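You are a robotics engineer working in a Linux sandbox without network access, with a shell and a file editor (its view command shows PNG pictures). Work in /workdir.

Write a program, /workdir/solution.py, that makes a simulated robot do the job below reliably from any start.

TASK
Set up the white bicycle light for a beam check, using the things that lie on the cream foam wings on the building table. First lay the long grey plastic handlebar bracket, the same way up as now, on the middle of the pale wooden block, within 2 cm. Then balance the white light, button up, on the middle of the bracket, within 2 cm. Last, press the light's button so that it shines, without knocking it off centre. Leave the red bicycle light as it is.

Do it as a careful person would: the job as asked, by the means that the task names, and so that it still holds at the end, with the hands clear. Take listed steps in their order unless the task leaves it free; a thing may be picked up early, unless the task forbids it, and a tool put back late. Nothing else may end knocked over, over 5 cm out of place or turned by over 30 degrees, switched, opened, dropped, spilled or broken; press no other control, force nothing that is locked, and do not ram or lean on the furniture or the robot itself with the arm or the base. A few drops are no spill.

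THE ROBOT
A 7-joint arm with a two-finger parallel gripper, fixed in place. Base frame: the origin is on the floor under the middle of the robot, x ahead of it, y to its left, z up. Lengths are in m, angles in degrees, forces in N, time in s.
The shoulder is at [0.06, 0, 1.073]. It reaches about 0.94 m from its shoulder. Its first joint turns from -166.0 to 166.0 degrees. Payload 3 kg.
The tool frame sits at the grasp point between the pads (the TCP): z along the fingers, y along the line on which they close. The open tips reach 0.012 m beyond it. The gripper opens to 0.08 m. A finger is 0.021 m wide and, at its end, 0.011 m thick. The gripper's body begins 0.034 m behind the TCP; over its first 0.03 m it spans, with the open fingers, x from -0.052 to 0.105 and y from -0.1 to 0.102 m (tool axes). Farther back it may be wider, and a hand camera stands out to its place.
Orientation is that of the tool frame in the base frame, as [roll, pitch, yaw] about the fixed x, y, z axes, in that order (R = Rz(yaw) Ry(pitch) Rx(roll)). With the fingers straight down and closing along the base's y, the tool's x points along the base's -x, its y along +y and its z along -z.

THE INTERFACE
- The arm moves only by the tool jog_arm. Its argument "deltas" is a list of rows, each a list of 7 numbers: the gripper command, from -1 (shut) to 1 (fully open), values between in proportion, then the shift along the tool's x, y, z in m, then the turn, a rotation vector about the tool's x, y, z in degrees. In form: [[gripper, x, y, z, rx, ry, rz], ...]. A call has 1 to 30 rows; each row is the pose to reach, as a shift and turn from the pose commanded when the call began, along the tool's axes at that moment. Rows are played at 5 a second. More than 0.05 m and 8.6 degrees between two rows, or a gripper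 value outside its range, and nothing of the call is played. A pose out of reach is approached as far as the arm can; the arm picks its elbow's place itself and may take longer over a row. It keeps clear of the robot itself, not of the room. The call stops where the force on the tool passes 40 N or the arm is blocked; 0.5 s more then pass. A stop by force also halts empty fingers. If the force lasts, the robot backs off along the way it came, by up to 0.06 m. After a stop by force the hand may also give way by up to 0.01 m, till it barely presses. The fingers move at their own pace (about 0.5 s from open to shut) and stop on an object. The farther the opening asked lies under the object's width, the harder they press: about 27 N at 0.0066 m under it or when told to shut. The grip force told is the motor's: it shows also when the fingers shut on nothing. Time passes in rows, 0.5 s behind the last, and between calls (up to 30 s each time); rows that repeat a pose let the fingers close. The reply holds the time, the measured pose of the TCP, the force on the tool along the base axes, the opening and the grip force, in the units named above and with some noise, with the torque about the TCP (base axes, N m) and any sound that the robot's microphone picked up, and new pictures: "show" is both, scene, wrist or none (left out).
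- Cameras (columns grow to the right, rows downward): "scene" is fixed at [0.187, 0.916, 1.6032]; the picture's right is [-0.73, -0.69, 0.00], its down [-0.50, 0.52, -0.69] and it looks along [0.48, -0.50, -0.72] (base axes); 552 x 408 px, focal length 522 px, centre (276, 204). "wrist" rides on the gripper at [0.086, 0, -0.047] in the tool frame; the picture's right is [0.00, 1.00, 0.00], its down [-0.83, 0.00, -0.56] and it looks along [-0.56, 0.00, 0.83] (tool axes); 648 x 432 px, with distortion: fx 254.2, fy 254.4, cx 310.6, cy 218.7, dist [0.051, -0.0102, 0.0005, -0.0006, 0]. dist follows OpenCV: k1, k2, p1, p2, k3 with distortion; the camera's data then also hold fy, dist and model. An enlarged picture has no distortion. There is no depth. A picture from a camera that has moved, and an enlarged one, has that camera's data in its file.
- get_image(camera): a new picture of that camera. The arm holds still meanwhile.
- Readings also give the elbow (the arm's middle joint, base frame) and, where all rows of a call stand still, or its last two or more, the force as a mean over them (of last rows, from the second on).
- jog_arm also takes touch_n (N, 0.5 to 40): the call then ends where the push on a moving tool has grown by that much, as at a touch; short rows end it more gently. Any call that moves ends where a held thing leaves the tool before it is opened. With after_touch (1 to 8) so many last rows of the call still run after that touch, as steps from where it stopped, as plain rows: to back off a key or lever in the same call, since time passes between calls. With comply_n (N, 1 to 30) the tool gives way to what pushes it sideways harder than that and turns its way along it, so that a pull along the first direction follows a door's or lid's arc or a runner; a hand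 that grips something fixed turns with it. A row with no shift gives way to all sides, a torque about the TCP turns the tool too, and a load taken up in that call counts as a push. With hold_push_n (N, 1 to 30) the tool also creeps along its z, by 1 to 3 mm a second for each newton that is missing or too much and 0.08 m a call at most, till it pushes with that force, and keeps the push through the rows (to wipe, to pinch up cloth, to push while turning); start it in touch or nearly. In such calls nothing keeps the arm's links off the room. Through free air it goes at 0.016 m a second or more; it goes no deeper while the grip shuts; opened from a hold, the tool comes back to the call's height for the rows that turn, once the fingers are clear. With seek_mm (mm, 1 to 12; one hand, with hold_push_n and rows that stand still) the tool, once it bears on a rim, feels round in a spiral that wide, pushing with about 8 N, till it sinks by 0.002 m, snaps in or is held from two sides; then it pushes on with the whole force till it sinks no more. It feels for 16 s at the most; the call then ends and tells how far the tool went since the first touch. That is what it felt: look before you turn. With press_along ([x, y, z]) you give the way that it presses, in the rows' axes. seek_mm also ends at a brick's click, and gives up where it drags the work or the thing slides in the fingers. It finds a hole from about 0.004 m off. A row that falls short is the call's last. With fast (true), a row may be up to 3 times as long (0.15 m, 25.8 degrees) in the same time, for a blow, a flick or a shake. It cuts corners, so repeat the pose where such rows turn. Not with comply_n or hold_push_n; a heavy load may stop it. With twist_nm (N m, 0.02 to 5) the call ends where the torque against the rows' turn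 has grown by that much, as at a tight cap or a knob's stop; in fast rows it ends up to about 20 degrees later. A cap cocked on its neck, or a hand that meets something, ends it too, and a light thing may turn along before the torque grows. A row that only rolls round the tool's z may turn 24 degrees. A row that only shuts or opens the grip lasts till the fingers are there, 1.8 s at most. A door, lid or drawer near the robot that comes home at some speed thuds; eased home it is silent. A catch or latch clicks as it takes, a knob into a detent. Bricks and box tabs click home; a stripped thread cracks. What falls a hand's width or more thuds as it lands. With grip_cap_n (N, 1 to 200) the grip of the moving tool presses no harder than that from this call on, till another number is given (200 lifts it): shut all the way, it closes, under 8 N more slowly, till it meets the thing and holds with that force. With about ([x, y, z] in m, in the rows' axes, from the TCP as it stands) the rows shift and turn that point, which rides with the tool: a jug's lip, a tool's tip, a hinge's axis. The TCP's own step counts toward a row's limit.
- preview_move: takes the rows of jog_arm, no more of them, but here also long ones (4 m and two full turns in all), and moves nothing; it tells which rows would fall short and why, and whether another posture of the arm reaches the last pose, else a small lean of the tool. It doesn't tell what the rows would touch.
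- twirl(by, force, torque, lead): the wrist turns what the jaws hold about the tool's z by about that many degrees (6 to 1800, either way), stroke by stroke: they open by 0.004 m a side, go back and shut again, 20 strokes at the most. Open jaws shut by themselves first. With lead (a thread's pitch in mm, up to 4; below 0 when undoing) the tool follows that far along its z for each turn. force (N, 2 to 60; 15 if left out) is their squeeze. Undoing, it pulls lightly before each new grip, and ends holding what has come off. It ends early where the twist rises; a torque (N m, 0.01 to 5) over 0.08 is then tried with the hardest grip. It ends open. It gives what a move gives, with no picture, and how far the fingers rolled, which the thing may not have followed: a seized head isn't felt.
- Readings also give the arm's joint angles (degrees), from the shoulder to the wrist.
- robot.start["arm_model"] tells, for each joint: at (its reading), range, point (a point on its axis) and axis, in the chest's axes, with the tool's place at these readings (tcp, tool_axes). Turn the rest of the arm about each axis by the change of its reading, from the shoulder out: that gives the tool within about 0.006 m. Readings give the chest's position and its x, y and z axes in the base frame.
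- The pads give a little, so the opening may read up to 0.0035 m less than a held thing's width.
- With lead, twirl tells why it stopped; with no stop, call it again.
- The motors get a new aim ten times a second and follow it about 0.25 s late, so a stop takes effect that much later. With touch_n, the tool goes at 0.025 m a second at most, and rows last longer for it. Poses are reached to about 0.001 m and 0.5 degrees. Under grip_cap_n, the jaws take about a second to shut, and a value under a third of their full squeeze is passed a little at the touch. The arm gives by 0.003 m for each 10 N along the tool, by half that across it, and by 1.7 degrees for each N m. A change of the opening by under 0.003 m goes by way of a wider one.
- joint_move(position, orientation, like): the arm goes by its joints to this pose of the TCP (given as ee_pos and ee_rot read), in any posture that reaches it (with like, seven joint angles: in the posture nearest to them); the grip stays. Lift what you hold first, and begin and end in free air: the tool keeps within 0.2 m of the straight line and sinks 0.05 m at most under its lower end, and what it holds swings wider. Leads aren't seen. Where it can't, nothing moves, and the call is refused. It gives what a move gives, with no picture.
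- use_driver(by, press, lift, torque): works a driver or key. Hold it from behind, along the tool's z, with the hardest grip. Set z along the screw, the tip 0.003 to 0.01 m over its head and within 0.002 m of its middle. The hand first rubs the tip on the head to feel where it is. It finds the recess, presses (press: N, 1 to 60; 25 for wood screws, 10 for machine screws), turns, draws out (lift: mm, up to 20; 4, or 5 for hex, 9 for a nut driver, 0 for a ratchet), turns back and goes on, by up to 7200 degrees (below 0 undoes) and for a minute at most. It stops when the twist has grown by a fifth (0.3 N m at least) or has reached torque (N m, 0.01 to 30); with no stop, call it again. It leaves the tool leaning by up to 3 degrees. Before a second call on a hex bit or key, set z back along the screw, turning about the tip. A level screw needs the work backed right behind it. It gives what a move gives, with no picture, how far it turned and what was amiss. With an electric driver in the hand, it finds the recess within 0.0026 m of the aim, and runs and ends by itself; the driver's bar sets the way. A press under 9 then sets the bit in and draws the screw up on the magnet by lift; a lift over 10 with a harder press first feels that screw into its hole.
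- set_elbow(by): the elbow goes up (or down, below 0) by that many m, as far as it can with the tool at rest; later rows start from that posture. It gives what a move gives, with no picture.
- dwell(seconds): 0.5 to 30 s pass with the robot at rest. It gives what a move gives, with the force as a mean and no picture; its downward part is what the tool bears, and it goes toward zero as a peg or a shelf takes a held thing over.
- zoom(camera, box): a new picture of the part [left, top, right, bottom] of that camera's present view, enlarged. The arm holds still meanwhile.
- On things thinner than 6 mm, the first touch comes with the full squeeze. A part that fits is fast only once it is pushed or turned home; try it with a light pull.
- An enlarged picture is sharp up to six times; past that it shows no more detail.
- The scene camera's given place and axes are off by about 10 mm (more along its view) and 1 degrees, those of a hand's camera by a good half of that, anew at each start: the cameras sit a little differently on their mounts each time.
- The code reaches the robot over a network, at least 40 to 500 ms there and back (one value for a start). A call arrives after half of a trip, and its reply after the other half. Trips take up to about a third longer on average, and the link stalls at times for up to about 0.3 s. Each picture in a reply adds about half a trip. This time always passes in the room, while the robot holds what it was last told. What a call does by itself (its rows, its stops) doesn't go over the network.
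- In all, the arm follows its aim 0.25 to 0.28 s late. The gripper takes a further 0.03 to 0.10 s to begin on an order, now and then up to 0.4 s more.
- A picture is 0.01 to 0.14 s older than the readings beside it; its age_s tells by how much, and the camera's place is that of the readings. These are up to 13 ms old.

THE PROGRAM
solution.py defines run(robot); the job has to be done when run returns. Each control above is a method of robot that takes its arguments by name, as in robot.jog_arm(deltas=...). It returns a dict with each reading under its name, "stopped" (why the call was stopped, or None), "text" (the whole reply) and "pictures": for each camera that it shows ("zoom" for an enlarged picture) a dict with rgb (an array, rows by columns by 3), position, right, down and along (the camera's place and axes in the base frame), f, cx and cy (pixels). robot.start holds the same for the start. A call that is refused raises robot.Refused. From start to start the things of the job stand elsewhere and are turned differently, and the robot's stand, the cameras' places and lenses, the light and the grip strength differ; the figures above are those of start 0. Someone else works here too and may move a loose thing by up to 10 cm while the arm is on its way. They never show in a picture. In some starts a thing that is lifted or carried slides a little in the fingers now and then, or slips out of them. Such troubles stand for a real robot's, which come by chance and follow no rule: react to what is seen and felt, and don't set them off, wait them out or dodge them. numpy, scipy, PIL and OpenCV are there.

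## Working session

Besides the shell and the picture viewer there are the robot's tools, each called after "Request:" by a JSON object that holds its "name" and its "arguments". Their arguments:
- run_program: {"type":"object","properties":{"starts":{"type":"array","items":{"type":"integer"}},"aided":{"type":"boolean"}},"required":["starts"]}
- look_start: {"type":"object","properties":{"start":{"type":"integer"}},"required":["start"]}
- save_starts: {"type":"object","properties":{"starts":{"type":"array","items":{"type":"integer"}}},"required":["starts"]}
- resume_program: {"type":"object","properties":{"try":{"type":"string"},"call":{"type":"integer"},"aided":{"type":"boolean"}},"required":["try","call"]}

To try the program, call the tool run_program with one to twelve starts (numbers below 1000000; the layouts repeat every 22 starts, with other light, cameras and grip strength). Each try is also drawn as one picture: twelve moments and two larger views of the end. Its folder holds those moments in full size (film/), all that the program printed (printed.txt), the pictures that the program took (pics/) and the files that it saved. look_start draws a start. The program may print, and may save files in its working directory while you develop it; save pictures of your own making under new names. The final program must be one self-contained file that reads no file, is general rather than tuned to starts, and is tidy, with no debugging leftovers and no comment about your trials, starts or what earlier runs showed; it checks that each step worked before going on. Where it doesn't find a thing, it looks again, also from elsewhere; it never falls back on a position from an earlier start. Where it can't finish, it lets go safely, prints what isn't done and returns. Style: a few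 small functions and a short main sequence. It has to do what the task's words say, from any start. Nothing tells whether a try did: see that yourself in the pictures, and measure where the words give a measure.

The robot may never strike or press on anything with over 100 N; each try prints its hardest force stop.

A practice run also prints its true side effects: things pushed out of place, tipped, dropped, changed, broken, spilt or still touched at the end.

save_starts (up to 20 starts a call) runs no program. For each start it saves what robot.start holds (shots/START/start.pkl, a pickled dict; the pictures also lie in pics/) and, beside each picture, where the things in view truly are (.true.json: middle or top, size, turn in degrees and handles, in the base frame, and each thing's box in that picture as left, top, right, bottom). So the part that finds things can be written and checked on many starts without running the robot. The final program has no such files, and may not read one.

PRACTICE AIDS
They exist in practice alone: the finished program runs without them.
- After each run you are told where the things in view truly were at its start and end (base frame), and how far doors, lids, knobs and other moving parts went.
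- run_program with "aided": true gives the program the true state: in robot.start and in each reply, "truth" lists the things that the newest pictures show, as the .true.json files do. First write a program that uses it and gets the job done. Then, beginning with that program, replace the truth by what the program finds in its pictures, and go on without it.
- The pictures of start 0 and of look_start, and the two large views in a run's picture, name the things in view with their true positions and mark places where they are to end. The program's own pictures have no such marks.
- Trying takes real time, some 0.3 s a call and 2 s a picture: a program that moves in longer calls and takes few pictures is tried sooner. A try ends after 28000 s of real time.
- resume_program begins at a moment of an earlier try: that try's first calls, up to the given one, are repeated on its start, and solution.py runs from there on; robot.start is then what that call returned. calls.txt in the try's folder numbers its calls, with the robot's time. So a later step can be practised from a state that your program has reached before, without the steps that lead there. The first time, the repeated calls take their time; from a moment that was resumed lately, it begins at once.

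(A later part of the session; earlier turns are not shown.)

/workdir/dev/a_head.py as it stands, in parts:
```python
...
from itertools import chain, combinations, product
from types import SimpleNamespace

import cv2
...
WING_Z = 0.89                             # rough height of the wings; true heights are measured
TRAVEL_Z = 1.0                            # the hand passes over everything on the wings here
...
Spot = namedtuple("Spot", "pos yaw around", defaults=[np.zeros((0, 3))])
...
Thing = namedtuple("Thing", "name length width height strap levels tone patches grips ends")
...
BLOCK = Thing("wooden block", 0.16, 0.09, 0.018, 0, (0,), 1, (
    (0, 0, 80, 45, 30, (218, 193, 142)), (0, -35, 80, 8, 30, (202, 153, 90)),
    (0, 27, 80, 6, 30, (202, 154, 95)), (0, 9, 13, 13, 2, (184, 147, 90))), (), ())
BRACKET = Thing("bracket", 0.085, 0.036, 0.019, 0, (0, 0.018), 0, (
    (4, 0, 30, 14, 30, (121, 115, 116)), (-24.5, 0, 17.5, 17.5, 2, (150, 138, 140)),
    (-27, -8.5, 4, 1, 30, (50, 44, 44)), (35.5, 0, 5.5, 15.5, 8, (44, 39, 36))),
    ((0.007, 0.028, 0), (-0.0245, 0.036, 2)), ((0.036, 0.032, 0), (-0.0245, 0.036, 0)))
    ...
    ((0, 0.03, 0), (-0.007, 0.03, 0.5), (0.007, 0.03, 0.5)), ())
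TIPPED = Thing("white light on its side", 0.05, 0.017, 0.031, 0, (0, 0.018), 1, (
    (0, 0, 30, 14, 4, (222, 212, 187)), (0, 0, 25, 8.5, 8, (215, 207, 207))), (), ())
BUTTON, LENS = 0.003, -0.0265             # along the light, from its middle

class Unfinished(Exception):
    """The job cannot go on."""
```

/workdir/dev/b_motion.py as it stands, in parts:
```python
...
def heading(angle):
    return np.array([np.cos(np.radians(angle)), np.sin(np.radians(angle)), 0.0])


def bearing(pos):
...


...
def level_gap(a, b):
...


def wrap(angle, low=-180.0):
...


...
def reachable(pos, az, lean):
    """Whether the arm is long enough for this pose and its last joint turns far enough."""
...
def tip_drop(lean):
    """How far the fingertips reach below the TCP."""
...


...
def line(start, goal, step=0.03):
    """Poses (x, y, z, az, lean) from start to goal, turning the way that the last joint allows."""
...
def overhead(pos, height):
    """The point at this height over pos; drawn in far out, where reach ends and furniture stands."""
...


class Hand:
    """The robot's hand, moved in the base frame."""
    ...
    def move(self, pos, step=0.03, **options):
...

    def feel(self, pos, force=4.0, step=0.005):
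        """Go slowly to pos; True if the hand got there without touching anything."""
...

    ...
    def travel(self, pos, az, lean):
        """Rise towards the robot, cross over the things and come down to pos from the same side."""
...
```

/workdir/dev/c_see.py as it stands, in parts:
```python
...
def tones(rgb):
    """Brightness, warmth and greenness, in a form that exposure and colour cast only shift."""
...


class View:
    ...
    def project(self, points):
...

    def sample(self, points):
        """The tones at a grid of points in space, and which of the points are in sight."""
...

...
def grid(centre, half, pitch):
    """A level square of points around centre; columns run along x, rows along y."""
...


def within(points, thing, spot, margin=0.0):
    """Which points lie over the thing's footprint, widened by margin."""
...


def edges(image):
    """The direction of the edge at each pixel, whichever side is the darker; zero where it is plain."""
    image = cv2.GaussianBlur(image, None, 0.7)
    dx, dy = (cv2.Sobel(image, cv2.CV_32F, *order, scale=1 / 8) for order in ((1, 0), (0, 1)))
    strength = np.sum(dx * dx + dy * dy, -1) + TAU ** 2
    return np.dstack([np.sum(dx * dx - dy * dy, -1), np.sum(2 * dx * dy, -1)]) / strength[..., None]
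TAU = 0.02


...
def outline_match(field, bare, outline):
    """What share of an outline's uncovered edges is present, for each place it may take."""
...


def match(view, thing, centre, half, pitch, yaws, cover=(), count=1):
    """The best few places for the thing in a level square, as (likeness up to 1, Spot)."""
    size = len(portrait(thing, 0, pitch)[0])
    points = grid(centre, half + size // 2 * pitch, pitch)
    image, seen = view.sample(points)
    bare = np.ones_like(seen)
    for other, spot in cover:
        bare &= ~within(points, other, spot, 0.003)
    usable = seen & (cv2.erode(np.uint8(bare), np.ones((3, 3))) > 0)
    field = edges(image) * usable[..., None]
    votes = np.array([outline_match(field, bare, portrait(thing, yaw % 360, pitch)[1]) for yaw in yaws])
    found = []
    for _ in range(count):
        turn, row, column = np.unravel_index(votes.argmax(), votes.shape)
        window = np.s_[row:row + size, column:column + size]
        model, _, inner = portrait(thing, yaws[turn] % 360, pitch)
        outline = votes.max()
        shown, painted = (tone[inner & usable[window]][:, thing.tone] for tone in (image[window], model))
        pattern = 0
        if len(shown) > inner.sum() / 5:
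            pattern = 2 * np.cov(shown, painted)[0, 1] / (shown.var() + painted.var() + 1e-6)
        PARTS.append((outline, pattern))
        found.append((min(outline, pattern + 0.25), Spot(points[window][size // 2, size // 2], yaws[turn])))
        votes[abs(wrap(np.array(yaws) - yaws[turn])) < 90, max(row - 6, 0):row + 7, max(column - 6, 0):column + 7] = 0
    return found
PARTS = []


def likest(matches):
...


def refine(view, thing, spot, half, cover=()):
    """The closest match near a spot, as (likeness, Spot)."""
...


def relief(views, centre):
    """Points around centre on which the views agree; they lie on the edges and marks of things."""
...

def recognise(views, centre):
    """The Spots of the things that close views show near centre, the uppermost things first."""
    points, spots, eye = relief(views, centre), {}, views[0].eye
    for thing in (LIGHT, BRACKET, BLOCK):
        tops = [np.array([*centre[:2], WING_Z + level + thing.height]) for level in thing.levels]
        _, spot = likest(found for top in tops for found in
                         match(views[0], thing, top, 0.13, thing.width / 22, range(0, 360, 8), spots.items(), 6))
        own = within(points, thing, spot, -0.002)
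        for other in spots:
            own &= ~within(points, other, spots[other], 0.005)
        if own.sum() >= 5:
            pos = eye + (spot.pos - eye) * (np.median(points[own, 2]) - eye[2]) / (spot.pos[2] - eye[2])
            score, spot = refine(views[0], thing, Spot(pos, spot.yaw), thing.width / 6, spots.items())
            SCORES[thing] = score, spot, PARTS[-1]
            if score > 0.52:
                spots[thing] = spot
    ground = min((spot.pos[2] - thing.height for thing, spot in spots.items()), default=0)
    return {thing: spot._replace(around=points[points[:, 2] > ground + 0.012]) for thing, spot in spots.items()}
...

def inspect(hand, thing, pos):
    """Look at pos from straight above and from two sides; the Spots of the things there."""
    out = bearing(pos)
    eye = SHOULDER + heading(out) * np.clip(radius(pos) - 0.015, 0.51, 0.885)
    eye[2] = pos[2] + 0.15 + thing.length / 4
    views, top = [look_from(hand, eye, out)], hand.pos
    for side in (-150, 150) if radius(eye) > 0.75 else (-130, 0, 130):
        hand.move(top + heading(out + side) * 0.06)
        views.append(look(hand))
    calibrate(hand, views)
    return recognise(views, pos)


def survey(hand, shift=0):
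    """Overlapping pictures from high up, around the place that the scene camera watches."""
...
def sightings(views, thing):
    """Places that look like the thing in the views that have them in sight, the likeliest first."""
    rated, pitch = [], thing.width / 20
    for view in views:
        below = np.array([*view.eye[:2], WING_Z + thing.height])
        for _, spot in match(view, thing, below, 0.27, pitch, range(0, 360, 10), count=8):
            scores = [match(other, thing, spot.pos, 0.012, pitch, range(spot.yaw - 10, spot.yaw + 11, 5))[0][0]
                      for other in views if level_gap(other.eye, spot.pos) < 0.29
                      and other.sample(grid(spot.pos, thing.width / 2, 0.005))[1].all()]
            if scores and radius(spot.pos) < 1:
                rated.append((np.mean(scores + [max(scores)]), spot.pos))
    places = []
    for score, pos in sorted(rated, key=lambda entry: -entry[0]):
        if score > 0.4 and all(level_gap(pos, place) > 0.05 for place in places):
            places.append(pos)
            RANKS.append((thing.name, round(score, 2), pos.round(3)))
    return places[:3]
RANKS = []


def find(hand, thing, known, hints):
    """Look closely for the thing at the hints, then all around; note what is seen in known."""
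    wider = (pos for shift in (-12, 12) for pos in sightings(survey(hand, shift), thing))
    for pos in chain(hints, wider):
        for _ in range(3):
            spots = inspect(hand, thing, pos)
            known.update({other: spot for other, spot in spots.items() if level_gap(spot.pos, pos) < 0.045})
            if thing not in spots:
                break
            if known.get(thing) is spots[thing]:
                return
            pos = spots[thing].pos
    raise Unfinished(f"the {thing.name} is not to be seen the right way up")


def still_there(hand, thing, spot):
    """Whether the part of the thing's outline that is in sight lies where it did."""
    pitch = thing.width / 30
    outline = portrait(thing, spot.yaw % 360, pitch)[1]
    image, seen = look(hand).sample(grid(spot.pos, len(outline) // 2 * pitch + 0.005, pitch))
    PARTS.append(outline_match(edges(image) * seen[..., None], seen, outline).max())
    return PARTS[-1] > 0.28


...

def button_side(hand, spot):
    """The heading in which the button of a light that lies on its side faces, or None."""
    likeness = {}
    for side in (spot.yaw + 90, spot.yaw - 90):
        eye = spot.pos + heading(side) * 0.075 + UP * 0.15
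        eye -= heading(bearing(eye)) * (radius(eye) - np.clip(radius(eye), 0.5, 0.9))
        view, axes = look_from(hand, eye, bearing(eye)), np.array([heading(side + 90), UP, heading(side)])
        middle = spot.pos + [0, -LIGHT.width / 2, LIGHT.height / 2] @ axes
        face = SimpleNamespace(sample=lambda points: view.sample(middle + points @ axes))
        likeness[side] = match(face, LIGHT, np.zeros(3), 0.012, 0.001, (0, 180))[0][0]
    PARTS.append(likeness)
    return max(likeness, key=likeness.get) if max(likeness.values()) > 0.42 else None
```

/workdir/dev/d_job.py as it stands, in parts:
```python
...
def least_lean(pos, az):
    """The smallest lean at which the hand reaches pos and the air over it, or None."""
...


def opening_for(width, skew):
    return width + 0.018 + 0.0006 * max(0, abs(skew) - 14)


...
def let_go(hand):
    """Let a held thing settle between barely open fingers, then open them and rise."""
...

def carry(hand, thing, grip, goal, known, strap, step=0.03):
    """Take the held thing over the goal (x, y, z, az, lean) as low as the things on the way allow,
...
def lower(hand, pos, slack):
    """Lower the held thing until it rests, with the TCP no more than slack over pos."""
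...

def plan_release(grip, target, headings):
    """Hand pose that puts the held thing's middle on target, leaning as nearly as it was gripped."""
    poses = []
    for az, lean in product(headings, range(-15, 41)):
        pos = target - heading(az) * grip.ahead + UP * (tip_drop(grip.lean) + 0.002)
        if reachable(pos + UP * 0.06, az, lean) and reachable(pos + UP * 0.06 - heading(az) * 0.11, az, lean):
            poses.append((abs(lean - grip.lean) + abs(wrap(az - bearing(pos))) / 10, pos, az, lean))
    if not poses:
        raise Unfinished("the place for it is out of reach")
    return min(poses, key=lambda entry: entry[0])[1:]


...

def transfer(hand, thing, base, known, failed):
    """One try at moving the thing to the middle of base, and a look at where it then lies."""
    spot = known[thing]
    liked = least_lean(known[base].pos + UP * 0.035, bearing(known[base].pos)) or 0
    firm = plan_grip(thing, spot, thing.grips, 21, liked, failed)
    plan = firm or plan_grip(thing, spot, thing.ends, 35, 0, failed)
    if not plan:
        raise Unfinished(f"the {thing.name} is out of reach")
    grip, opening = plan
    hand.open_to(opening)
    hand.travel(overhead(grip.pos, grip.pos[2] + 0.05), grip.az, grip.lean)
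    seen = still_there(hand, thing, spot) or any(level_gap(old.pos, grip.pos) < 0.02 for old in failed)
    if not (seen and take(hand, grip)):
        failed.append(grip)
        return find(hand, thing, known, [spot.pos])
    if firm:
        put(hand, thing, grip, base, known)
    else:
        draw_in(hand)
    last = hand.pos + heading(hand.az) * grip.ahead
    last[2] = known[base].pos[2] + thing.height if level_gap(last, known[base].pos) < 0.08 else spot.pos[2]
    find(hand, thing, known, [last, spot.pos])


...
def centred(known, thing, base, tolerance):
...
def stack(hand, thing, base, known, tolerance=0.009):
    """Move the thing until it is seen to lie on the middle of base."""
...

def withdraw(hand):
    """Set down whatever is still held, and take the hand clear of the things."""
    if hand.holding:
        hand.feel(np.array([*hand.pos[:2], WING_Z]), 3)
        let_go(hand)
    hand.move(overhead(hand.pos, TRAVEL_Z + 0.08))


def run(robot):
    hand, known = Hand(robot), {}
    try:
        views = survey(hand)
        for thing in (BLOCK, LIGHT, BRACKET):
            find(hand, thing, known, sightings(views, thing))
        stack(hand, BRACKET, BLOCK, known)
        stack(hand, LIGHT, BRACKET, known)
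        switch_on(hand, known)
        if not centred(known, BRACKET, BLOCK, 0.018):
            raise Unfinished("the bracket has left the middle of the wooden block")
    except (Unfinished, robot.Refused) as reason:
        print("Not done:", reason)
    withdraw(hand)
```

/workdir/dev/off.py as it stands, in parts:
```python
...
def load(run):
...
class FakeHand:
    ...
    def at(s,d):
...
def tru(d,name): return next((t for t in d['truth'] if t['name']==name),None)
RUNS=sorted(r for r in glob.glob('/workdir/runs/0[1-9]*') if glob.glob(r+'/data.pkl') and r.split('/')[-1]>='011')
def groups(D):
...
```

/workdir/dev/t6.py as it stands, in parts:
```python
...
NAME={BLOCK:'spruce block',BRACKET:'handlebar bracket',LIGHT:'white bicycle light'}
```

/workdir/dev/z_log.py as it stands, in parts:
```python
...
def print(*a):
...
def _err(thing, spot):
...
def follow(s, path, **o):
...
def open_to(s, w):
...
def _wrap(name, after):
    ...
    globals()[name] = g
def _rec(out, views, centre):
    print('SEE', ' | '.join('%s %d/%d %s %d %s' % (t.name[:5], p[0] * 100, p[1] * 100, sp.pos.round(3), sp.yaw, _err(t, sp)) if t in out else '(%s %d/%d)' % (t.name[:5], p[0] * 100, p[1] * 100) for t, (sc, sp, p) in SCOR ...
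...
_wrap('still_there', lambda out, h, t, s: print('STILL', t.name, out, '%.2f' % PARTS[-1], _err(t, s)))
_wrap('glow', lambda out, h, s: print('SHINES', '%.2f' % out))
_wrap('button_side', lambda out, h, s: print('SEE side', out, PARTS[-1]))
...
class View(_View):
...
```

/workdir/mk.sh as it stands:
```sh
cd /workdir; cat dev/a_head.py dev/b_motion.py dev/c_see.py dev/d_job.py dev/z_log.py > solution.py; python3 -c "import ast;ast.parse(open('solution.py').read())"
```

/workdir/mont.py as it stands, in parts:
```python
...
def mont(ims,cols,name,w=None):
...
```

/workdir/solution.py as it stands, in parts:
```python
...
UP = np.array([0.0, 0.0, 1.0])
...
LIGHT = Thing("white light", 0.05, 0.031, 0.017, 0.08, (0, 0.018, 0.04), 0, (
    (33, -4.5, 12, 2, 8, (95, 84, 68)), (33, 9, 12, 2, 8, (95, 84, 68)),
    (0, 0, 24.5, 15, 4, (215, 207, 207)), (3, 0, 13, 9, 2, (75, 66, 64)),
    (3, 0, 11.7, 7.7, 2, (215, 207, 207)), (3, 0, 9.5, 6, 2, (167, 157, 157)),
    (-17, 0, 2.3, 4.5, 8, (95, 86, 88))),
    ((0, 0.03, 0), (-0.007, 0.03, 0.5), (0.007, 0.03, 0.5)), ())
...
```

```bash
cd /workdir && cat dev/t6.py | head -30; cat dev/mont.py 2>/dev/null || cat mont.py; cd dev; cat > t21.py <<'E'
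from t6 import *
from mont import mont
r=next(x for x in RUNS if x.endswith('022_start19')); D=load(r)
G=groups(D); print(G)
I,n=G[6]
for d in D[I:I+n]: print(d['clock'], tru(d,NAME[LIGHT]))
mont([d['pic']['rgb'] for d in D[I:I+n]],2,'/workdir/v/m.png')
E
python3 t21.py
```

```text
from off import *
G=build('a_head','b_motion','c_see'); globals().update(G)
np.set_printoptions(precision=1,suppress=True,linewidth=170)
NAME={BLOCK:'spruce block',BRACKET:'handlebar bracket',LIGHT:'white bicycle light'}
import pickle,numpy as np,cv2,sys
def mont(ims,cols,name,w=None):
    H=max(i.shape[0] for i in ims);W=max(i.shape[1] for i in ims)
    rows=(len(ims)+cols-1)//cols
    M=np.zeros((rows*H,cols*W,3),np.uint8)
    for k,i in enumerate(ims):
        if i.ndim==2: i=np.dstack([i]*3)
        M[(k//cols)*H:(k//cols)*H+i.shape[0],(k%cols)*W:(k%cols)*W+i.shape[1]]=i
    if w: M=cv2.resize(M,(w,int(M.shape[0]*w/M.shape[1])),interpolation=cv2.INTER_AREA)
    cv2.imwrite(name,M[...,::-1])
if __name__=='__main__':
  for c in ('scene','wrist'):
    for g in range(2):
        ims=[]
        for s in range(g*12,g*12+12):
            i=pickle.load(open(f'shots/{s}/start.pkl','rb'))['pictures'][c]['rgb'].copy()
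            cv2.putText(i,str(s),(5,25),0,.8,(255,0,0),2);ims.append(i)
        mont(ims,3,f'v/{c}{g}.png')
[(7, 3), (10, 4), (14, 3), (19, 3), (23, 4), (27, 4), (32, 4), (36, 4), (47, 3), (50, 4), (61, 4), (65, 3), (68, 4)]
222.3 {'name': 'white bicycle light', 'centre': [0.529, -0.561, 0.899], 'size': [0.05, 0.031, 0.017], 'yaw': -152.0, 'tilt': 91, 'foot_top_z': [0.883, 0.915]}
223.6 {'name': 'white bicycle light', 'centre': [0.529, -0.561, 0.899], 'size': [0.05, 0.031, 0.017], 'yaw': -152.0, 'tilt': 91, 'foot_top_z': [0.883, 0.915]}
225.3 {'name': 'white bicycle light', 'centre': [0.529, -0.561, 0.899], 'size': [0.05, 0.031, 0.017], 'yaw': -152.0, 'tilt': 91, 'foot_top_z': [0.883, 0.915]}
227.1 {'name': 'white bicycle light', 'centre': [0.529, -0.561, 0.899], 'size': [0.05, 0.031, 0.017], 'yaw': -152.0, 'tilt': 91, 'foot_top_z': [0.883, 0.915]}
```

View /workdir/v/m.png

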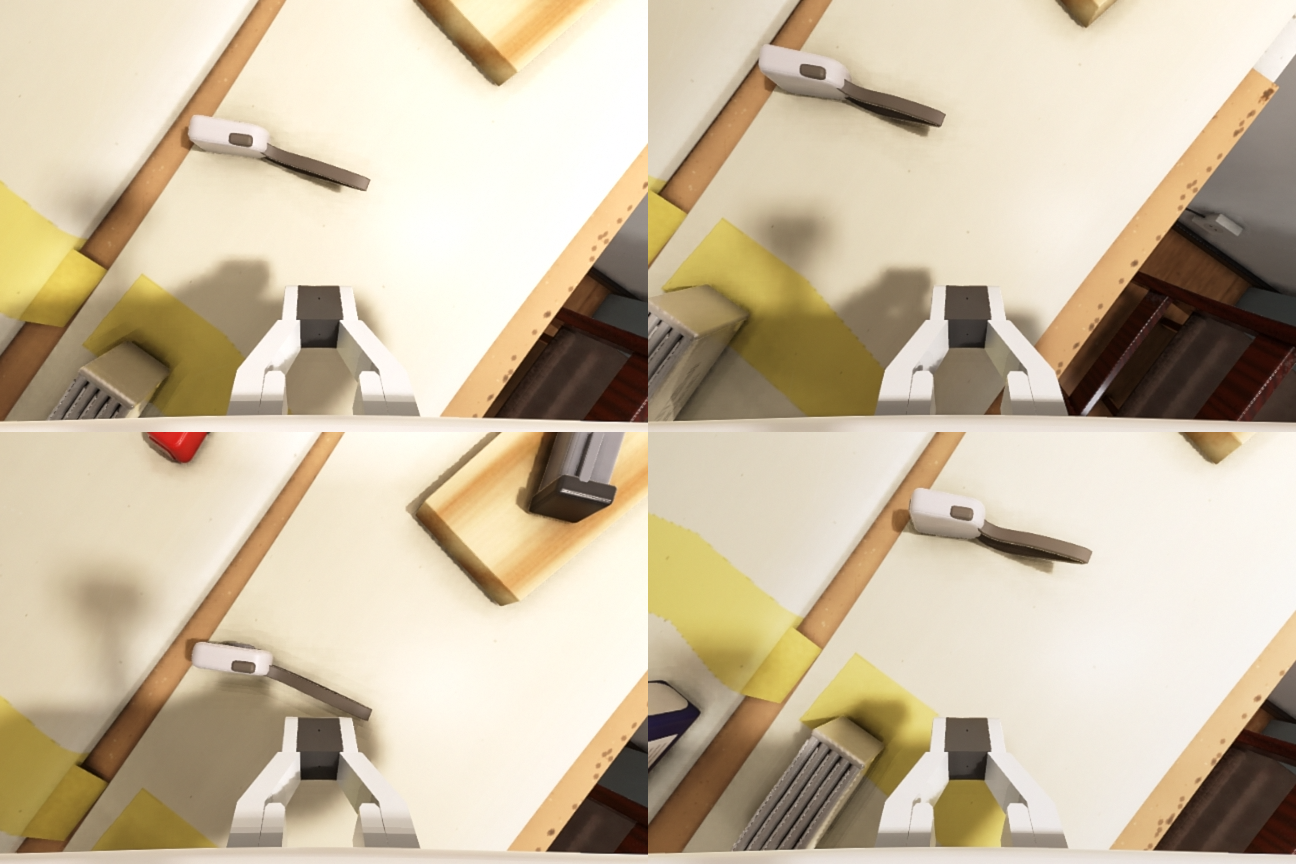

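```bash
cd /workdir && grep -nE ' (21[0-9]|22[0-9])\.[0-9]' runs/022_start19/calls.txt | cut -c1-150 | head -20; tail -3 runs/022_start19/calls.txt | cut -c1-150; cd dev; cat > t21.py <<'E'
from t6 import *
from mont import mont
r=next(x for x in RUNS if x.endswith('022_start19')); D=load(r)
I,n=groups(D)[6]; h=FakeHand(); h.mount=D[I+n]['mount']; print(h.mount*1e3)
ims=[]
for d in D[I:I+n]:
    v=View(h.at(d),d['pic']); c=np.array([.529,-.561,.9145]); ax=np.array([heading(-152),heading(-62),UP])
    P=c+grid(np.zeros(3),0.06,0.0002)@ax
    im=cv2.remap(d['pic']['rgb'],v.project(P),None,cv2.INTER_CUBIC)[150:450].copy()
    for k in range(0,601,50): cv2.line(im,(k,0),(k,8),(255,0,0)); cv2.line(im,(0,k),(8,k),(255,0,0))
    ims.append(im); print(im[120,230],im[165,335],im[185,480],im[30,400])
mont(ims,2,'/workdir/v/m.png')
E
python3 t21.py
```

```text
101:101 211.0 s jog_arm
102:102 213.0 s jog_arm
103:103 214.4 s jog_arm
104:104 216.5 s jog_arm
105:105 217.7 s jog_arm
106:106 221.3 s joint_move
107:107 222.3 s jog_arm
108:108 222.3 s get_image
109:109 223.6 s jog_arm
110:110 223.7 s get_image
111:111 225.3 s jog_arm
112:112 225.4 s get_image
113:113 227.1 s jog_arm
114:114 227.1 s get_image
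215 392.9 s jog_arm
216 392.9 s get_image
217 400.2 s jog_arm
[ -4.3   5.4 -10.7  -2.1  -7.1   4.6]
[232 219 212] [244 231 226] [252 240 215] [232 218 187]
[210 198 191] [222 211 203] [226 214 185] [191 177 147]
[212 198 193] [232 220 213] [226 210 180] [146 127  96]
[226 217 214] [234 226 223] [242 235 222] [209 194 166]
```

View /workdir/v/m.png

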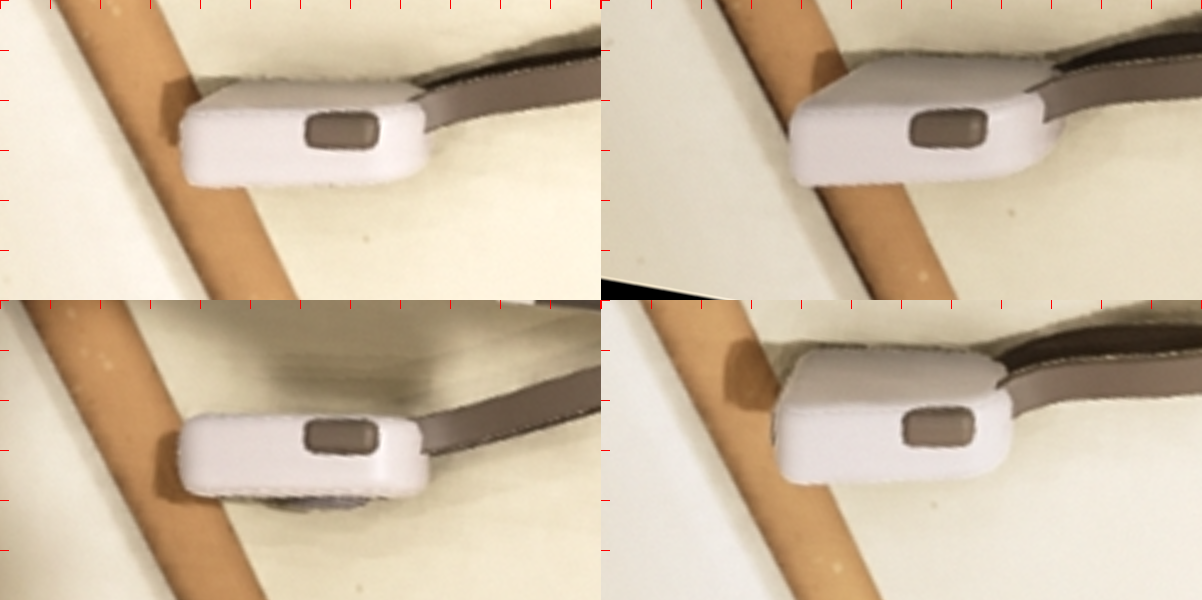

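```bash
cd /workdir/dev; cat > t22.py <<'E'
from t6 import *
from mont import mont
ims={1:[],-1:[]}
for r in [x for x in RUNS if '023_' in x]:
    D=load(r); h=FakeHand(); best={1:(0,None),-1:(0,None)}
    for d in D:
        t=tru(d,NAME[LIGHT])
        if not t or t['tilt']>5 or d['holding']: continue
        h.mount=D[-1]['mount']; v=View(h.at(d),d['pic']); c=np.array(t['centre'])
        for s in (1,-1):
            n=heading(t['yaw']+90*s); e=v.eye-c; q=(e@n)/np.linalg.norm(e)**2
            P=c+n*.0155+grid(np.zeros(3),0.04,0.0003)@np.array([heading(t['yaw']),-UP,n])
            if q>best[s][0] and v.sample(P[100:160,50:220])[1].all(): best[s]=(q,cv2.remap(d['pic']['rgb'],v.project(P),None,cv2.INTER_CUBIC)[60:200])
    for s in best:
        if best[s][1] is not None: ims[s].append(best[s][1])
print(len(ims[1]),len(ims[-1]))
mont(ims[1][:4]+ims[-1][:4],4,'/workdir/v/m.png')
E
python3 t22.py
```

```text
6 6
```

View /workdir/v/m.png

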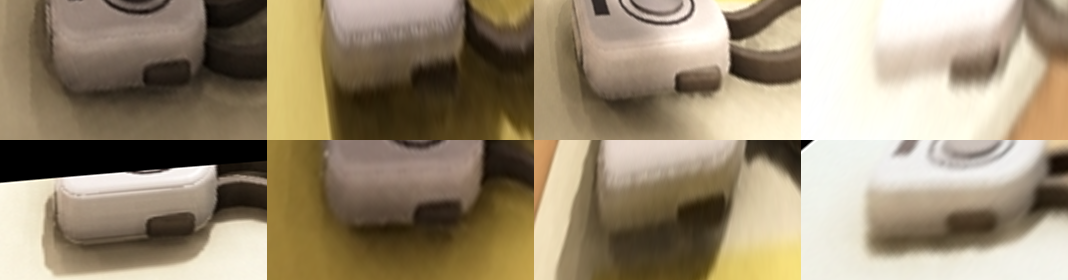

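```bash
cd /workdir; for r in runs/0*; do [ -f $r/log.txt ] && grep -H 'held thing' $r/log.txt | sed 's/  */ /g' | cut -c1-190; done; echo; for r in runs/0*; do [ -f $r/log.txt ] && grep -H 'STILL.*False' $r/log.txt | sed 's/  */ /g' | cut -c1-190; done; ls runs | wc -l
```

```text
runs/006_start12/log.txt:go [0.59 0.714 0.945] 74 45 st 0.688 err [-0.3 -0.3 -1.2] rot 0.3 F [0.0, 0.1, -0.1] w 0.0 stopped in row 3: the held thing left the tool; the commanded pose is now 
runs/019_start6/log.txt:go 161.2 carry [0.596 0.384 1.044] az -142 ln 0 e [-96 101 4] w 0.0 zmax 1.048 STOP : the held thing left the to 
runs/022_start19/log.txt:go 216.5 carry [ 0.416 -0.739 1.018] az -158 ln 25 e [ 49 172 -51] w 0.0 33.7 zmax 1.020 STOP the held thing left the too 
runs/023_start44/log.txt:go 216.5 carry [0.588 0.336 0.94 ] az 37 ln 0 e [-32 55 -8] w 0.0 14.9 zmax 0.940 STOP the held thing left the too 

runs/022_start19/log.txt:STILL white light False 0.08 err [-9 68 1] 41 tilt 3
runs/023_start44/log.txt:STILL white light False 0.11 err [ 52 -26 0] -38 tilt 3
38
```

```bash
cd /workdir && cp -r dev dev_bak2 && python3 - <<'E'
import re
def sub(f,a,b):
    s=open(f).read(); assert s.count(a)==1,(f,a,s.count(a)); open(f,'w').write(s.replace(a,b))
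A,C,J='dev/a_head.py','dev/c_see.py','dev/d_job.py'
sub(A,"from types import SimpleNamespace\n","")
s=open(A).read(); i=s.index('TIPPED = '); j=s.index('BUTTON, LENS')
open(A,'w').write(s[:i]+'''# The light on either of its sides, with its button to the left (1) or right (-1) of its length.
TIPPED = {side: Thing("white light on its side", 0.05, 0.02, 0.031, 0, (0, 0.018), 0, (
    (30, -4.5 * side, 10, 4.5, 30, (115, 98, 84)), (0, 0, 24.5, 8.2, 8, (215, 207, 207)),
    (7.5, -3.5 * side, 7.3, 3.6, 6, (115, 98, 84))), (), ()) for side in (1, -1)}
'''+s[j:])
sub(C,"TAU ** 2","0.02 ** 2"); sub(C,"TAU = 0.02\n","")
sub(C,"        PARTS.append((outline, pattern))\n",""); sub(C,"PARTS = []\n","")
sub(C,"            RANKS.append((thing.name, round(score, 2), pos.round(3)))\n",""); sub(C,"RANKS = []\n","")
sub(C,'''    PARTS.append(outline_match(edges(image) * seen[..., None], seen, outline).max())
    return PARTS[-1] > 0.28
''','''    return outline_match(edges(image) * seen[..., None], seen, outline).max() > 0.28
''')
s=open(C).read(); i=s.index('def recognise'); j=s.index('def inspect')
s=s[:i]+'''def locate(view, points, thing, centre, cover=()):
    """The best match near centre, at the height that the relief's points give: (likeness, Spot)."""
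    tops = [np.array([*centre[:2], WING_Z + level + thing.height]) for level in thing.levels]
    _, spot = likest(found for top in tops for found in
                     match(view, thing, top, 0.13, thing.width / 22, range(0, 360, 8), cover, 6))
    own = within(points, thing, spot, -0.002)
    for other, place in cover:
        own &= ~within(points, other, place, 0.005)
    if own.sum() < 5:
        return 0, spot
    ray = spot.pos - view.eye
    pos = view.eye + ray * (np.median(points[own, 2]) - view.eye[2]) / ray[2]
    return refine(view, thing, Spot(pos, spot.yaw), thing.width / 6, cover)


def recognise(view, points, centre):
    """The Spots of the things that a close view shows near centre, the uppermost things first."""
    spots = {}
    for thing in (LIGHT, BRACKET, BLOCK):
        score, spot = locate(view, points, thing, centre, spots.items())
        if score > 0.52:
            spots[thing] = spot
    ground = min((spot.pos[2] - thing.height for thing, spot in spots.items()), default=0)
    raised = points[points[:, 2] > ground + 0.012]
    return {thing: spot._replace(around=raised) for thing, spot in spots.items()}


'''+s[j:]
s=s.replace('''    """Look at pos from straight above and from two sides; the Spots of the things there."""''','''    """Look at pos from straight above and from the sides; the view from above and the relief."""''')
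s=s.replace("    return recognise(views, pos)\n","    return views[0], relief(views, pos)\n")
i=s.index('def find'); j=s.index('def still_there'); s=s[:i]+s[j:]
s=s[:s.index('\n\ndef button_side')]
open(C,'w').write(s)
sub(J,'def opening_for','''def tip_back(hand, view, points, centre):
    """If the light lies on its side near centre, push it over on to its underside; where it lands."""
    score, spot, side = likest((*locate(view, points, TIPPED[side], centre), side) for side in TIPPED)
    if score < 0.55:
        return None
    face, az = heading(spot.yaw + 90 * side), bearing(spot.pos)
    lean = least_lean(spot.pos + face * 0.02, az)
    if lean is None:
        raise Unfinished("the white light lies on its side, out of reach")
    pos = spot.pos + UP * (tip_drop(lean) - 0.007) - heading(az) * 0.006 * np.sin(np.radians(lean))
    hand.open_to(0)
    if hand.travel(pos + face * 0.033 + UP * 0.02, az, lean) and hand.feel(pos + face * 0.033, 3):
        hand.feel(pos - face * 0.005, 3, step=0.004)
    hand.move(hand.pos + UP * 0.03, step=0.015)
    return spot.pos - face * 0.024 + UP * (LIGHT.height - LIGHT.width)


def find(hand, thing, known, hints):
    """Look closely for the thing at the hints, then all around; note what is seen in known."""
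    wider = (pos for shift in (-12, 12) for pos in sightings(survey(hand, shift), thing))
    for pos in chain(hints, wider):
        for _ in range(4):
            view, points = inspect(hand, thing, pos)
            spots = recognise(view, points, pos)
            known.update({other: spot for other, spot in spots.items() if level_gap(spot.pos, pos) < 0.045})
            if thing in spots:
                if known.get(thing) is spots[thing]:
                    return
                pos = spots[thing].pos
            elif thing is not LIGHT or (pos := tip_back(hand, view, points, pos)) is None:
                break
    raise Unfinished(f"the {thing.name} is not to be seen the right way up")


def opening_for''')
# logging shim
Z='dev/z_log.py'; s=open(Z).read(); i=s.index('def _rec('); j=s.index("_wrap('glow'")
s=s[:i]+'''_S = []
_wrap('locate', lambda out, v, p, t, *a: _S.append((t, *out)))
def _flush(*a):
    print('SEE', ' | '.join('%s %d %s %d %s' % (t.name[:5] if t not in TIPPED.values() else 'tipped', sc * 100, sp.pos.round(3), sp.yaw, _err(t, sp)) if sc > 0.52 else '(%s %d)' % (t.name[:5], sc * 100) for t, sc, sp in _S if sc > 0.42)); _S.clear()
_wrap('recognise', _flush); _wrap('tip_back', _flush)
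_wrap('sightings', lambda out, v, t: print('SIGHT', t.name, *[p[:2].round(3) for p in out]))
_O = [0]
_wrap('outline_match', lambda out, *a: _O.__setitem__(0, out))
_wrap('still_there', lambda out, h, t, s: print('STILL', t.name, out, '%.2f' % _O[0].max(), _err(t, s)))
'''+s[j:]
s=re.sub(r"_wrap\('button_side'.*\n","",s)
open(Z,'w').write(s)
E
cd dev; cat > t23.py <<'E'
from t6 import *
for r in sys.argv[1:]:
  r=next(x for x in RUNS if x.endswith(r)); D=load(r); h=FakeHand(); o=[]
  for I,n in groups(D):
    h.mount=D[min(I+n,len(D)-1)]['mount']; V=[View(h.at(d),d['pic']) for d in D[I:I+n]]; t=tru(D[I],NAME[LIGHT])
    c=V[0].eye*[1,1,0]+UP*.9; P=relief(V,c); t0=time.time()
    L=[(*locate(V[0],P,TIPPED[s],c),s) for s in TIPPED]; sc,sp,s=likest(L)
    o.append('%d'%(sc*100) + (' [TRUE %s %s yaw %d/%d side %d other %d]'%(t['tilt'],np.int32((sp.pos-t['centre'])*1e3),sp.yaw,t['yaw'],s,100*min(l[0] for l in L)) if t and t['tilt']>20 else ''))
  print(r[-12:],*o,'%.1fs'%(time.time()-t0),flush=True)
E
(python3 t23.py 022_start19 023_start42 023_start43 023_start44 019_start6 > /tmp/a.txt &  python3 t23.py 023_start45 023_start46 023_start47 019_start10 019_start12 > /tmp/b.txt; wait); cat /tmp/a.txt /tmp/b.txt
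```

```text
/022_start19 45 50 33 21 47 35 75 [TRUE 91 [ 0  0 13] yaw 206/-152 side 1 other 52] 64 [TRUE 91 [ 0  0 11] yaw 206/-152 side 1 other 0] 46 [TRUE 91 [-149 -273   11] yaw 80/-152 side 1 other 40] 68 [TRUE 91 [ 52 247  27] yaw 268/-152 side 1 other 0] 0 [TRUE 91 [-374  104   22] yaw 272/-152 side 1 other 0] 47 [TRUE 91 [-149 -273   11] yaw 80/-152 side 1 other 40] 32 [TRUE 91 [ 83 475  27] yaw 94/-152 side 1 other 31] 3.1s
/023_start42 44 56 42 41 46 47 3.5s
/023_start43 40 25 49 39 41 33 3.5s
/023_start44 45 49 36 33 51 37 45 45 31 45 44 47 3.2s
s/019_start6 38 44 0 52 56 55 55 54 3.0s
/023_start45 16 0 32 51 49 51 3.2s
/023_start46 42 40 43 49 51 49 3.1s
/023_start47 39 37 35 0 45 37 47 2.3s
/019_start10 45 61 34 48 47 0 0 37 37 0 46 37 3.0s
/019_start12 48 43 33 0 51 34 28 41 55 56 41 2.9s
```

```bash
cd /workdir/dev; cat > t24.py <<'E'
from t6 import *
from mont import mont
ims=[]
for a in '022_start19:6 022_start19:7 022_start19:9 023_start42:1 019_start10:1 019_start6:4 019_start6:6 019_start12:9'.split():
    r,k=a.split(':'); r=next(x for x in RUNS if x.endswith(r)); D=load(r); h=FakeHand(); I,n=groups(D)[int(k)]
    h.mount=D[min(I+n,len(D)-1)]['mount']; V=[View(h.at(d),d['pic']) for d in D[I:I+n]]
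    c=V[0].eye*[1,1,0]+UP*.9; P=relief(V,c)
    L=[(*locate(V[0],P,TIPPED[s],c),s) for s in TIPPED]; sc,sp,s=likest(L)
    Q=sp.pos+grid(np.zeros(3),0.045,0.0003)@np.array([heading(sp.yaw),heading(sp.yaw+90),UP])
    ims.append(cv2.remap(D[I]['pic']['rgb'],V[0].project(Q),None,cv2.INTER_CUBIC)[50:250])
    im=V[0].sample(Q)[0]
    print(a,round(sc,2),[int(100*refine(v,TIPPED[s],sp,0.003)[0]) for v in V],sp.pos.round(3).tolist(),(np.median(im[130:170,80:150].reshape(-1,3),0)-np.median(V[0].tones.reshape(-1,3),0))*100)
mont(ims,4,'/workdir/v/m.png')
E
python3 t24.py
```

```text
022_start19:6 0.75 [75, 68, 92, 60] [0.529, -0.561, 0.912] [  2.4 -10.8 -10.5]
022_start19:7 0.64 [64, 52, 71, 56] [0.53, -0.561, 0.91] [  3.3 -10.   -7.5]
022_start19:9 0.68 [68, 43, -7, 67] [0.581, -0.314, 0.926] [-7.  -0.6 -5.8]
023_start42:1 0.57 [56, 36, 58, 57] [0.622, 0.452, 0.904] [ 0.6 10.   7.1]
019_start10:1 0.61 [61, 47, 44] [0.293, 0.396, 0.932] [-100.6  -80.   -74.2]
019_start6:4 0.56 [56, 38, 37] [0.639, 0.449, 0.888] [-16.3  60.1  11.2]
019_start6:6 0.56 [55, 48, 51] [0.726, 0.49, 0.904] [-23.9  78.3  19.7]
019_start12:9 0.57 [56, -20, 38] [0.776, 0.442, 0.908] [-5.7 51.9 13.7]
```

View /workdir/v/m.png

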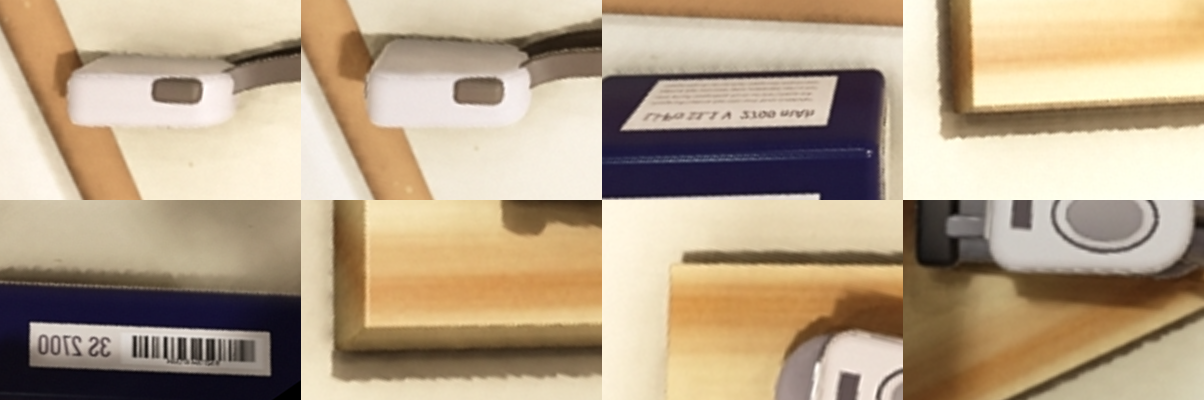

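```bash
cd /workdir && python3 - <<'E'
A='dev/a_head.py'; s=open(A).read()
s=s.replace('''    (30, -4.5 * side, 10, 4.5, 30, (115, 98, 84)), (0, 0, 24.5, 8.2, 8, (215, 207, 207)),
    (7.5, -3.5 * side, 7.3, 3.6, 6, (115, 98, 84))), (), ()) for side in (1, -1)}
''','''    (0, 0, 24.5, 8.2, 8, (215, 207, 207)), (7.5, -3.5 * side, 7.3, 3.6, 6, (115, 98, 84))), (), ())
    for side in (1, -1)}
''')
open(A,'w').write(s)
E
cd dev; (python3 t23.py 022_start19 023_start42 023_start43 023_start44 019_start6 > /tmp/a.txt &  python3 t23.py 023_start45 023_start46 023_start47 019_start10 019_start12 > /tmp/b.txt; wait); cat /tmp/a.txt /tmp/b.txt | sed 's/\[TRUE 91 \[[^]]*[0-9][0-9][0-9][^]]*\][^]]*\]//g'; python3 t24.py | head -2
```

```text
/022_start19 44 24 37 39 52 0 90 [TRUE 91 [ 0  0 13] yaw 206/-152 side 1 other 40] 77 [TRUE 91 [ 0  0 11] yaw 206/-152 side 1 other 0] 48  26  0  49  39  3.5s
/023_start42 43 52 31 40 46 47 3.1s
/023_start43 43 42 44 41 42 41 3.7s
/023_start44 35 44 21 38 41 28 44 38 54 45 45 43 4.0s
s/019_start6 43 24 0 46 28 61 59 58 2.9s
/023_start45 23 0 0 48 0 49 3.5s
/023_start46 54 29 30 54 0 0 3.9s
/023_start47 38 45 36 0 48 48 49 3.3s
/019_start10 35 0 30 45 49 56 34 35 35 38 47 35 3.4s
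/019_start12 41 34 34 38 30 56 56 31 0 32 57 3.6s
022_start19:6 0.9 [90, 81, 100, 73] [0.529, -0.561, 0.912] [  2.4 -10.8 -10.5]
022_start19:7 0.78 [77, 64, 82, 65] [0.53, -0.561, 0.91] [  3.3 -10.   -7.5]
```

```bash
cd /workdir && python3 - <<'E'
def sub(f,a,b):
    s=open(f).read(); assert s.count(a)==1,(f,a,s.count(a)); open(f,'w').write(s.replace(a,b))
J='dev/d_job.py'
sub(J,'''    """If the light lies on its side near centre, push it over on to its underside; where it lands."""''',
'''    """If the light lies on its side near centre, push it over on to its underside. Gives the place
    to look at next, or None if nothing like it is there."""''')
sub(J,'''    if score < 0.55:
        return None
''','''    if score < 0.65:
        return spot.pos if score > 0.5 and level_gap(spot.pos, centre) > 0.03 else None
''')
s=open(J).read(); i=s.index('def plan_release'); j=s.index('def transfer')
s=s[:i]+'''def set_down(hand):
    """Lower whatever is still held until it rests, and let it go."""
    if hand.holding:
        hand.feel(np.array([*hand.pos[:2], WING_Z]), 3, step=0.004)
        let_go(hand)


def plan_release(grip, base, spot):
    """The hand pose that puts the held thing's middle on that of base, leaning as nearly as it was
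    gripped. The bracket is laid pointing away from the robot, and the light along the bracket."""
    headings = [bearing(spot.pos) - 5] if base is BLOCK else range(spot.yaw, spot.yaw + 360, 30)
    ranked = []
    for az, lean in product(headings, range(-15, 41)):
        pos = spot.pos - heading(az) * grip.ahead + UP * (tip_drop(grip.lean) + 0.002)
        if all(reachable(pos + UP * 0.06 - heading(az) * short, az, lean) for short in (0, 0.11)):
            askew = abs(wrap(2 * (az - spot.yaw))) / 2 + abs(wrap(az - bearing(pos))) / 10
            ranked.append((abs(lean - grip.lean) + askew, pos, az, lean))
    if not ranked:
        raise Unfinished(f"the {base.name} is out of reach")
    return min(ranked, key=lambda entry: entry[0])[1:]


def put(hand, thing, grip, base, known):
    """Bring the held thing in over the middle of base and set it down there; else put it back."""
    def bring(short, strap, step=0.03):
        goal = [*(pos - heading(az) * short), az, lean]
        return hand.holding and carry(hand, thing, grip, goal, known, strap, step)

    trailing, leading = (thing.strap, 0) if grip.turn else (0, thing.strap)
    for attempt in range(3):
        spot = known[base]
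        pos, az, lean = plan_release(grip, base, spot)
        slack = 0.009 + thing.length / 2 * np.sin(np.radians(abs(lean - grip.lean)))
        if trailing:
            bring(0.11, trailing)
        ready = bring(0.055, leading) and (attempt or still_there(hand, base, spot))
        if ready and bring(0, leading, step=0.005) and lower(hand, pos, slack):
            return let_go(hand)
        if not hand.holding:
            return
        find(hand, base, known, [spot.pos])
        if base is BRACKET and not centred(known, BRACKET, BLOCK, 0.016):
            break
    carry(hand, thing, grip, [*grip.pos, grip.az, grip.lean], known, thing.strap)
    set_down(hand)


def draw_in(hand):
    """Pull a thing that is held by its end away from the edge of reach, and let it go."""
    out = bearing(hand.pos)
    turn = np.clip(wrap(2 * (out - hand.az)) / 2, -15, 15)
    goal = hand.pos + UP * 0.006 - heading(out) * 0.06
    hand.follow(line(hand.pose, [*goal, hand.az + turn, hand.lean], 0.012))
    set_down(hand)


'''+s[j:]
i=s.index('def withdraw'); j=s.index('def run(')
s=s[:i]+s[j:]
s=s.replace("    withdraw(hand)\n","    set_down(hand)\n    hand.move(overhead(hand.pos, TRAVEL_Z + 0.08))\n")
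s=s.replace('''            return
        transfer(hand, thing, base, known, failed)
''','''            return
        if base is BRACKET and not within(known[LIGHT].pos, BRACKET, known[BRACKET], 0.015):
            stack(hand, BRACKET, BLOCK, known, 0.016)
        transfer(hand, thing, base, known, failed)
''')
open(J,'w').write(s)
E
cat > dev/x2.py <<'E'

def run(robot):
    hand = Hand(robot); hand.reply = robot.dwell(seconds=0.5); hand.mount = np.array([-4.3, 5.4, -10.7, -2.1, -7.1, 4.6]) / 1e3
    hand.views = [0] * 13; hand.opening = 0
    known = {}
    find(hand, LIGHT, known, [np.array([0.49, -0.57, 0.903])])
    print('END', known[LIGHT][:2])
E
cat dev/a_head.py dev/b_motion.py dev/c_see.py dev/d_job.py dev/z_log.py dev/x2.py > solution.py; grep -n 'arm_model' solution.py; python3 - <<'E'
import pickle
print(pickle.load(open('/workdir/shots/19/start.pkl','rb')).keys())
E
```

```text
174:        like = posture(self.robot.start["arm_model"], over, az, lean)
dict_keys(['stopped', 'text', 'clock', 'ee_pos', 'ee_rot', 'wrist_force', 'wrist_torque', 'grip_width', 'grip_force', 'joint angles', 'elbow', 'chest position', 'chest axes', 'pictures', 'arm_model'])
```

Request:
{"name": "resume_program", "arguments": {"try": "022_start19", "call": 105, "aided": true}}

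```text
start 19: the program ran to its end; ended at 245 s after 20 calls; force stops 0; side effects: front light was dropped, not set down; picture: runs/024_start19/film.png
truly, at the start (base frame, m): handlebar bracket middle [0.766, -0.566, 0.897], turned 180.0 degrees; spruce block middle [0.427, -0.789, 0.899], turned -103.0 degrees; white bicycle light middle [0.467, -0.454, 0.896], turned -139.0 degrees; white light button middle [0.466, -0.456, 0.906], slid to -0.0 (shut 0.0, open 0.001); rubber strap middle [0.424, -0.487, 0.893], turned to 0.2 degrees (shut -85.0, open 85.0); blue battery pack middle [0.329, -0.293, 0.915], turned 174.0 degrees; foam wing middle [0.432, -0.289, 0.884], turned 180.0 degrees; white battery pack middle [0.489, -0.344, 0.904], turned -178.0 degrees; black battery lead middle [0.479, -0.263, 0.892], turned to -0.4 degrees (shut -70.0, open 70.0); red battery lead middle [0.484, -0.259, 0.893], turned to -0.6 degrees (shut -70.0, open 70.0); red battery lead middle [0.345, -0.214, 0.9], turned to -0.5 degrees (shut -70.0, open 70.0); black battery lead middle [0.331, -0.217, 0.898], turned to -0.3 degrees (shut -70.0, open 70.0); balance lead middle [0.324, -0.202, 0.911], turned to -0.1 degrees (shut -80.0, open 80.0); balance lead middle [0.485, -0.227, 0.9], turned to -0.9 degrees (shut -80.0, open 80.0); black battery lead middle [0.366, -0.179, 0.902], turned to 0.0 degrees (shut -80.0, open 80.0); black battery lead middle [0.475, -0.209, 0.89], turned to 0.0 degrees (shut -80.0, open 80.0)
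truly, at the end (base frame, m): handlebar bracket middle [0.43, -0.79, 0.919], turned 108.0 degrees; spruce block middle [0.427, -0.789, 0.899], turned -103.0 degrees; white bicycle light middle [0.527, -0.52, 0.893], turned 178.0 degrees; white light button middle [0.524, -0.52, 0.903], slid to -0.0 (shut 0.0, open 0.001); white battery pack middle [0.489, -0.344, 0.904], turned -178.0 degrees; rubber strap middle [0.472, -0.514, 0.89], turned to 0.2 degrees (shut -85.0, open 85.0); foam wing middle [0.432, -0.289, 0.884], turned 180.0 degrees; fibreboard building board middle [0.555, -0.373, 0.874], turned 180.0 degrees; blue battery pack middle [0.607, -0.304, 0.914], turned 176.0 degrees; balance lead middle [0.485, -0.227, 0.9], turned to -1.3 degrees (shut -80.0, open 80.0); foam wing middle [0.688, -0.285, 0.883], turned 180.0 degrees; black battery lead middle [0.475, -0.209, 0.89], turned to 0.0 degrees (shut -80.0, open 80.0); red battery lead middle [0.493, -0.198, 0.89], turned to 0.0 degrees (shut -80.0, open 80.0); red battery lead middle [0.613, -0.227, 0.899], turned to -0.2 degrees (shut -70.0, open 70.0); balance lead middle [0.606, -0.203, 0.9], turned to -0.2 degrees (shut -80.0, open 80.0); black battery lead middle [0.439, -0.172, 0.902], turned to 0.0 degrees (shut -80.0, open 80.0)
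truly, parts that move: white light button slides from 0 (shut) to 1 (open) mm: -0 at the start, -0 to -0 on the way, -0 at the end; rubber strap turns from -85 (shut) to 85 (open) degrees: 0.2 at the start, 0.2 to 0.2 on the way, 0.2 at the end; black battery lead turns from -70 (shut) to 70 (open) degrees: -0.4 at the start, -0.4 to -0.4 on the way, -0.4 at the end; red battery lead turns from -70 (shut) to 70 (open) degrees: -0.6 at the start, -0.7 to -0.6 on the way, -0.7 at the end; red battery lead turns from -70 (shut) to 70 (open) degrees: -0.5 at the start, -0.6 to -0.5 on the way, -0.6 at the end; black battery lead turns from -70 (shut) to 70 (open) degrees: -0.3 at the start, -0.3 to -0.3 on the way, -0.3 at the end; balance lead turns from -80 (shut) to 80 (open) degrees: -0.1 at the start, -0.3 to -0.1 on the way, -0.3 at the end; balance lead turns from -80 (shut) to 80 (open) degrees: -0.9 at the start, -1.3 to -0.9 on the way, -1.3 at the end
```

```bash
cd /workdir && sed 's/  */ /g' runs/024_start19/log.txt | cut -c1-170; cat runs/024_start19/printed.txt
```

```text
go 223.2 travel [ 0.454 -0.522 0.978] az -53 ln 34 e [-1 0 0] w 0.0 34.0 
go 224.7 inspect [ 0.393 -0.519 0.979] az -53 ln 34 e [-1 0 -1] w 0.0 34.1 
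go 226.5 inspect [ 0.489 -0.57 0.979] az -53 ln 34 e [ 1 1 -1] w 0.0 33.9 
go 228.2 inspect [ 0.467 -0.463 0.979] az -53 ln 34 e [-1 -1 3] w 0.0 33.3 
SEE white 84 [ 0.529 -0.519 0.9 ] 180 err [ 2 1 -1] 2 tilt 3
go 238.1 travel [ 0.466 -0.464 1. ] az -53 ln 34 e [ 0 0 -1] w 0.0 34.5 
go 240.2 travel [ 0.488 -0.475 0.975] az -48 ln 34 e [-1 1 0] w 0.0 33.6 
go 241.8 inspect [ 0.427 -0.476 0.976] az -48 ln 34 e [ 0 0 -1] w 0.0 34.3 
go 243.5 inspect [ 0.527 -0.519 0.976] az -48 ln 34 e [2 0 0] w 0.0 33.9 
go 245.2 inspect [ 0.495 -0.415 0.976] az -48 ln 34 e [ 0 -1 0] w 0.0 33.3 
SEE white 88 [ 0.529 -0.519 0.9 ] 176 err [ 2 1 -1] -2 tilt 3
END (array([ 0.52900055, -0.51886661, 0.9 ]), 176)
```

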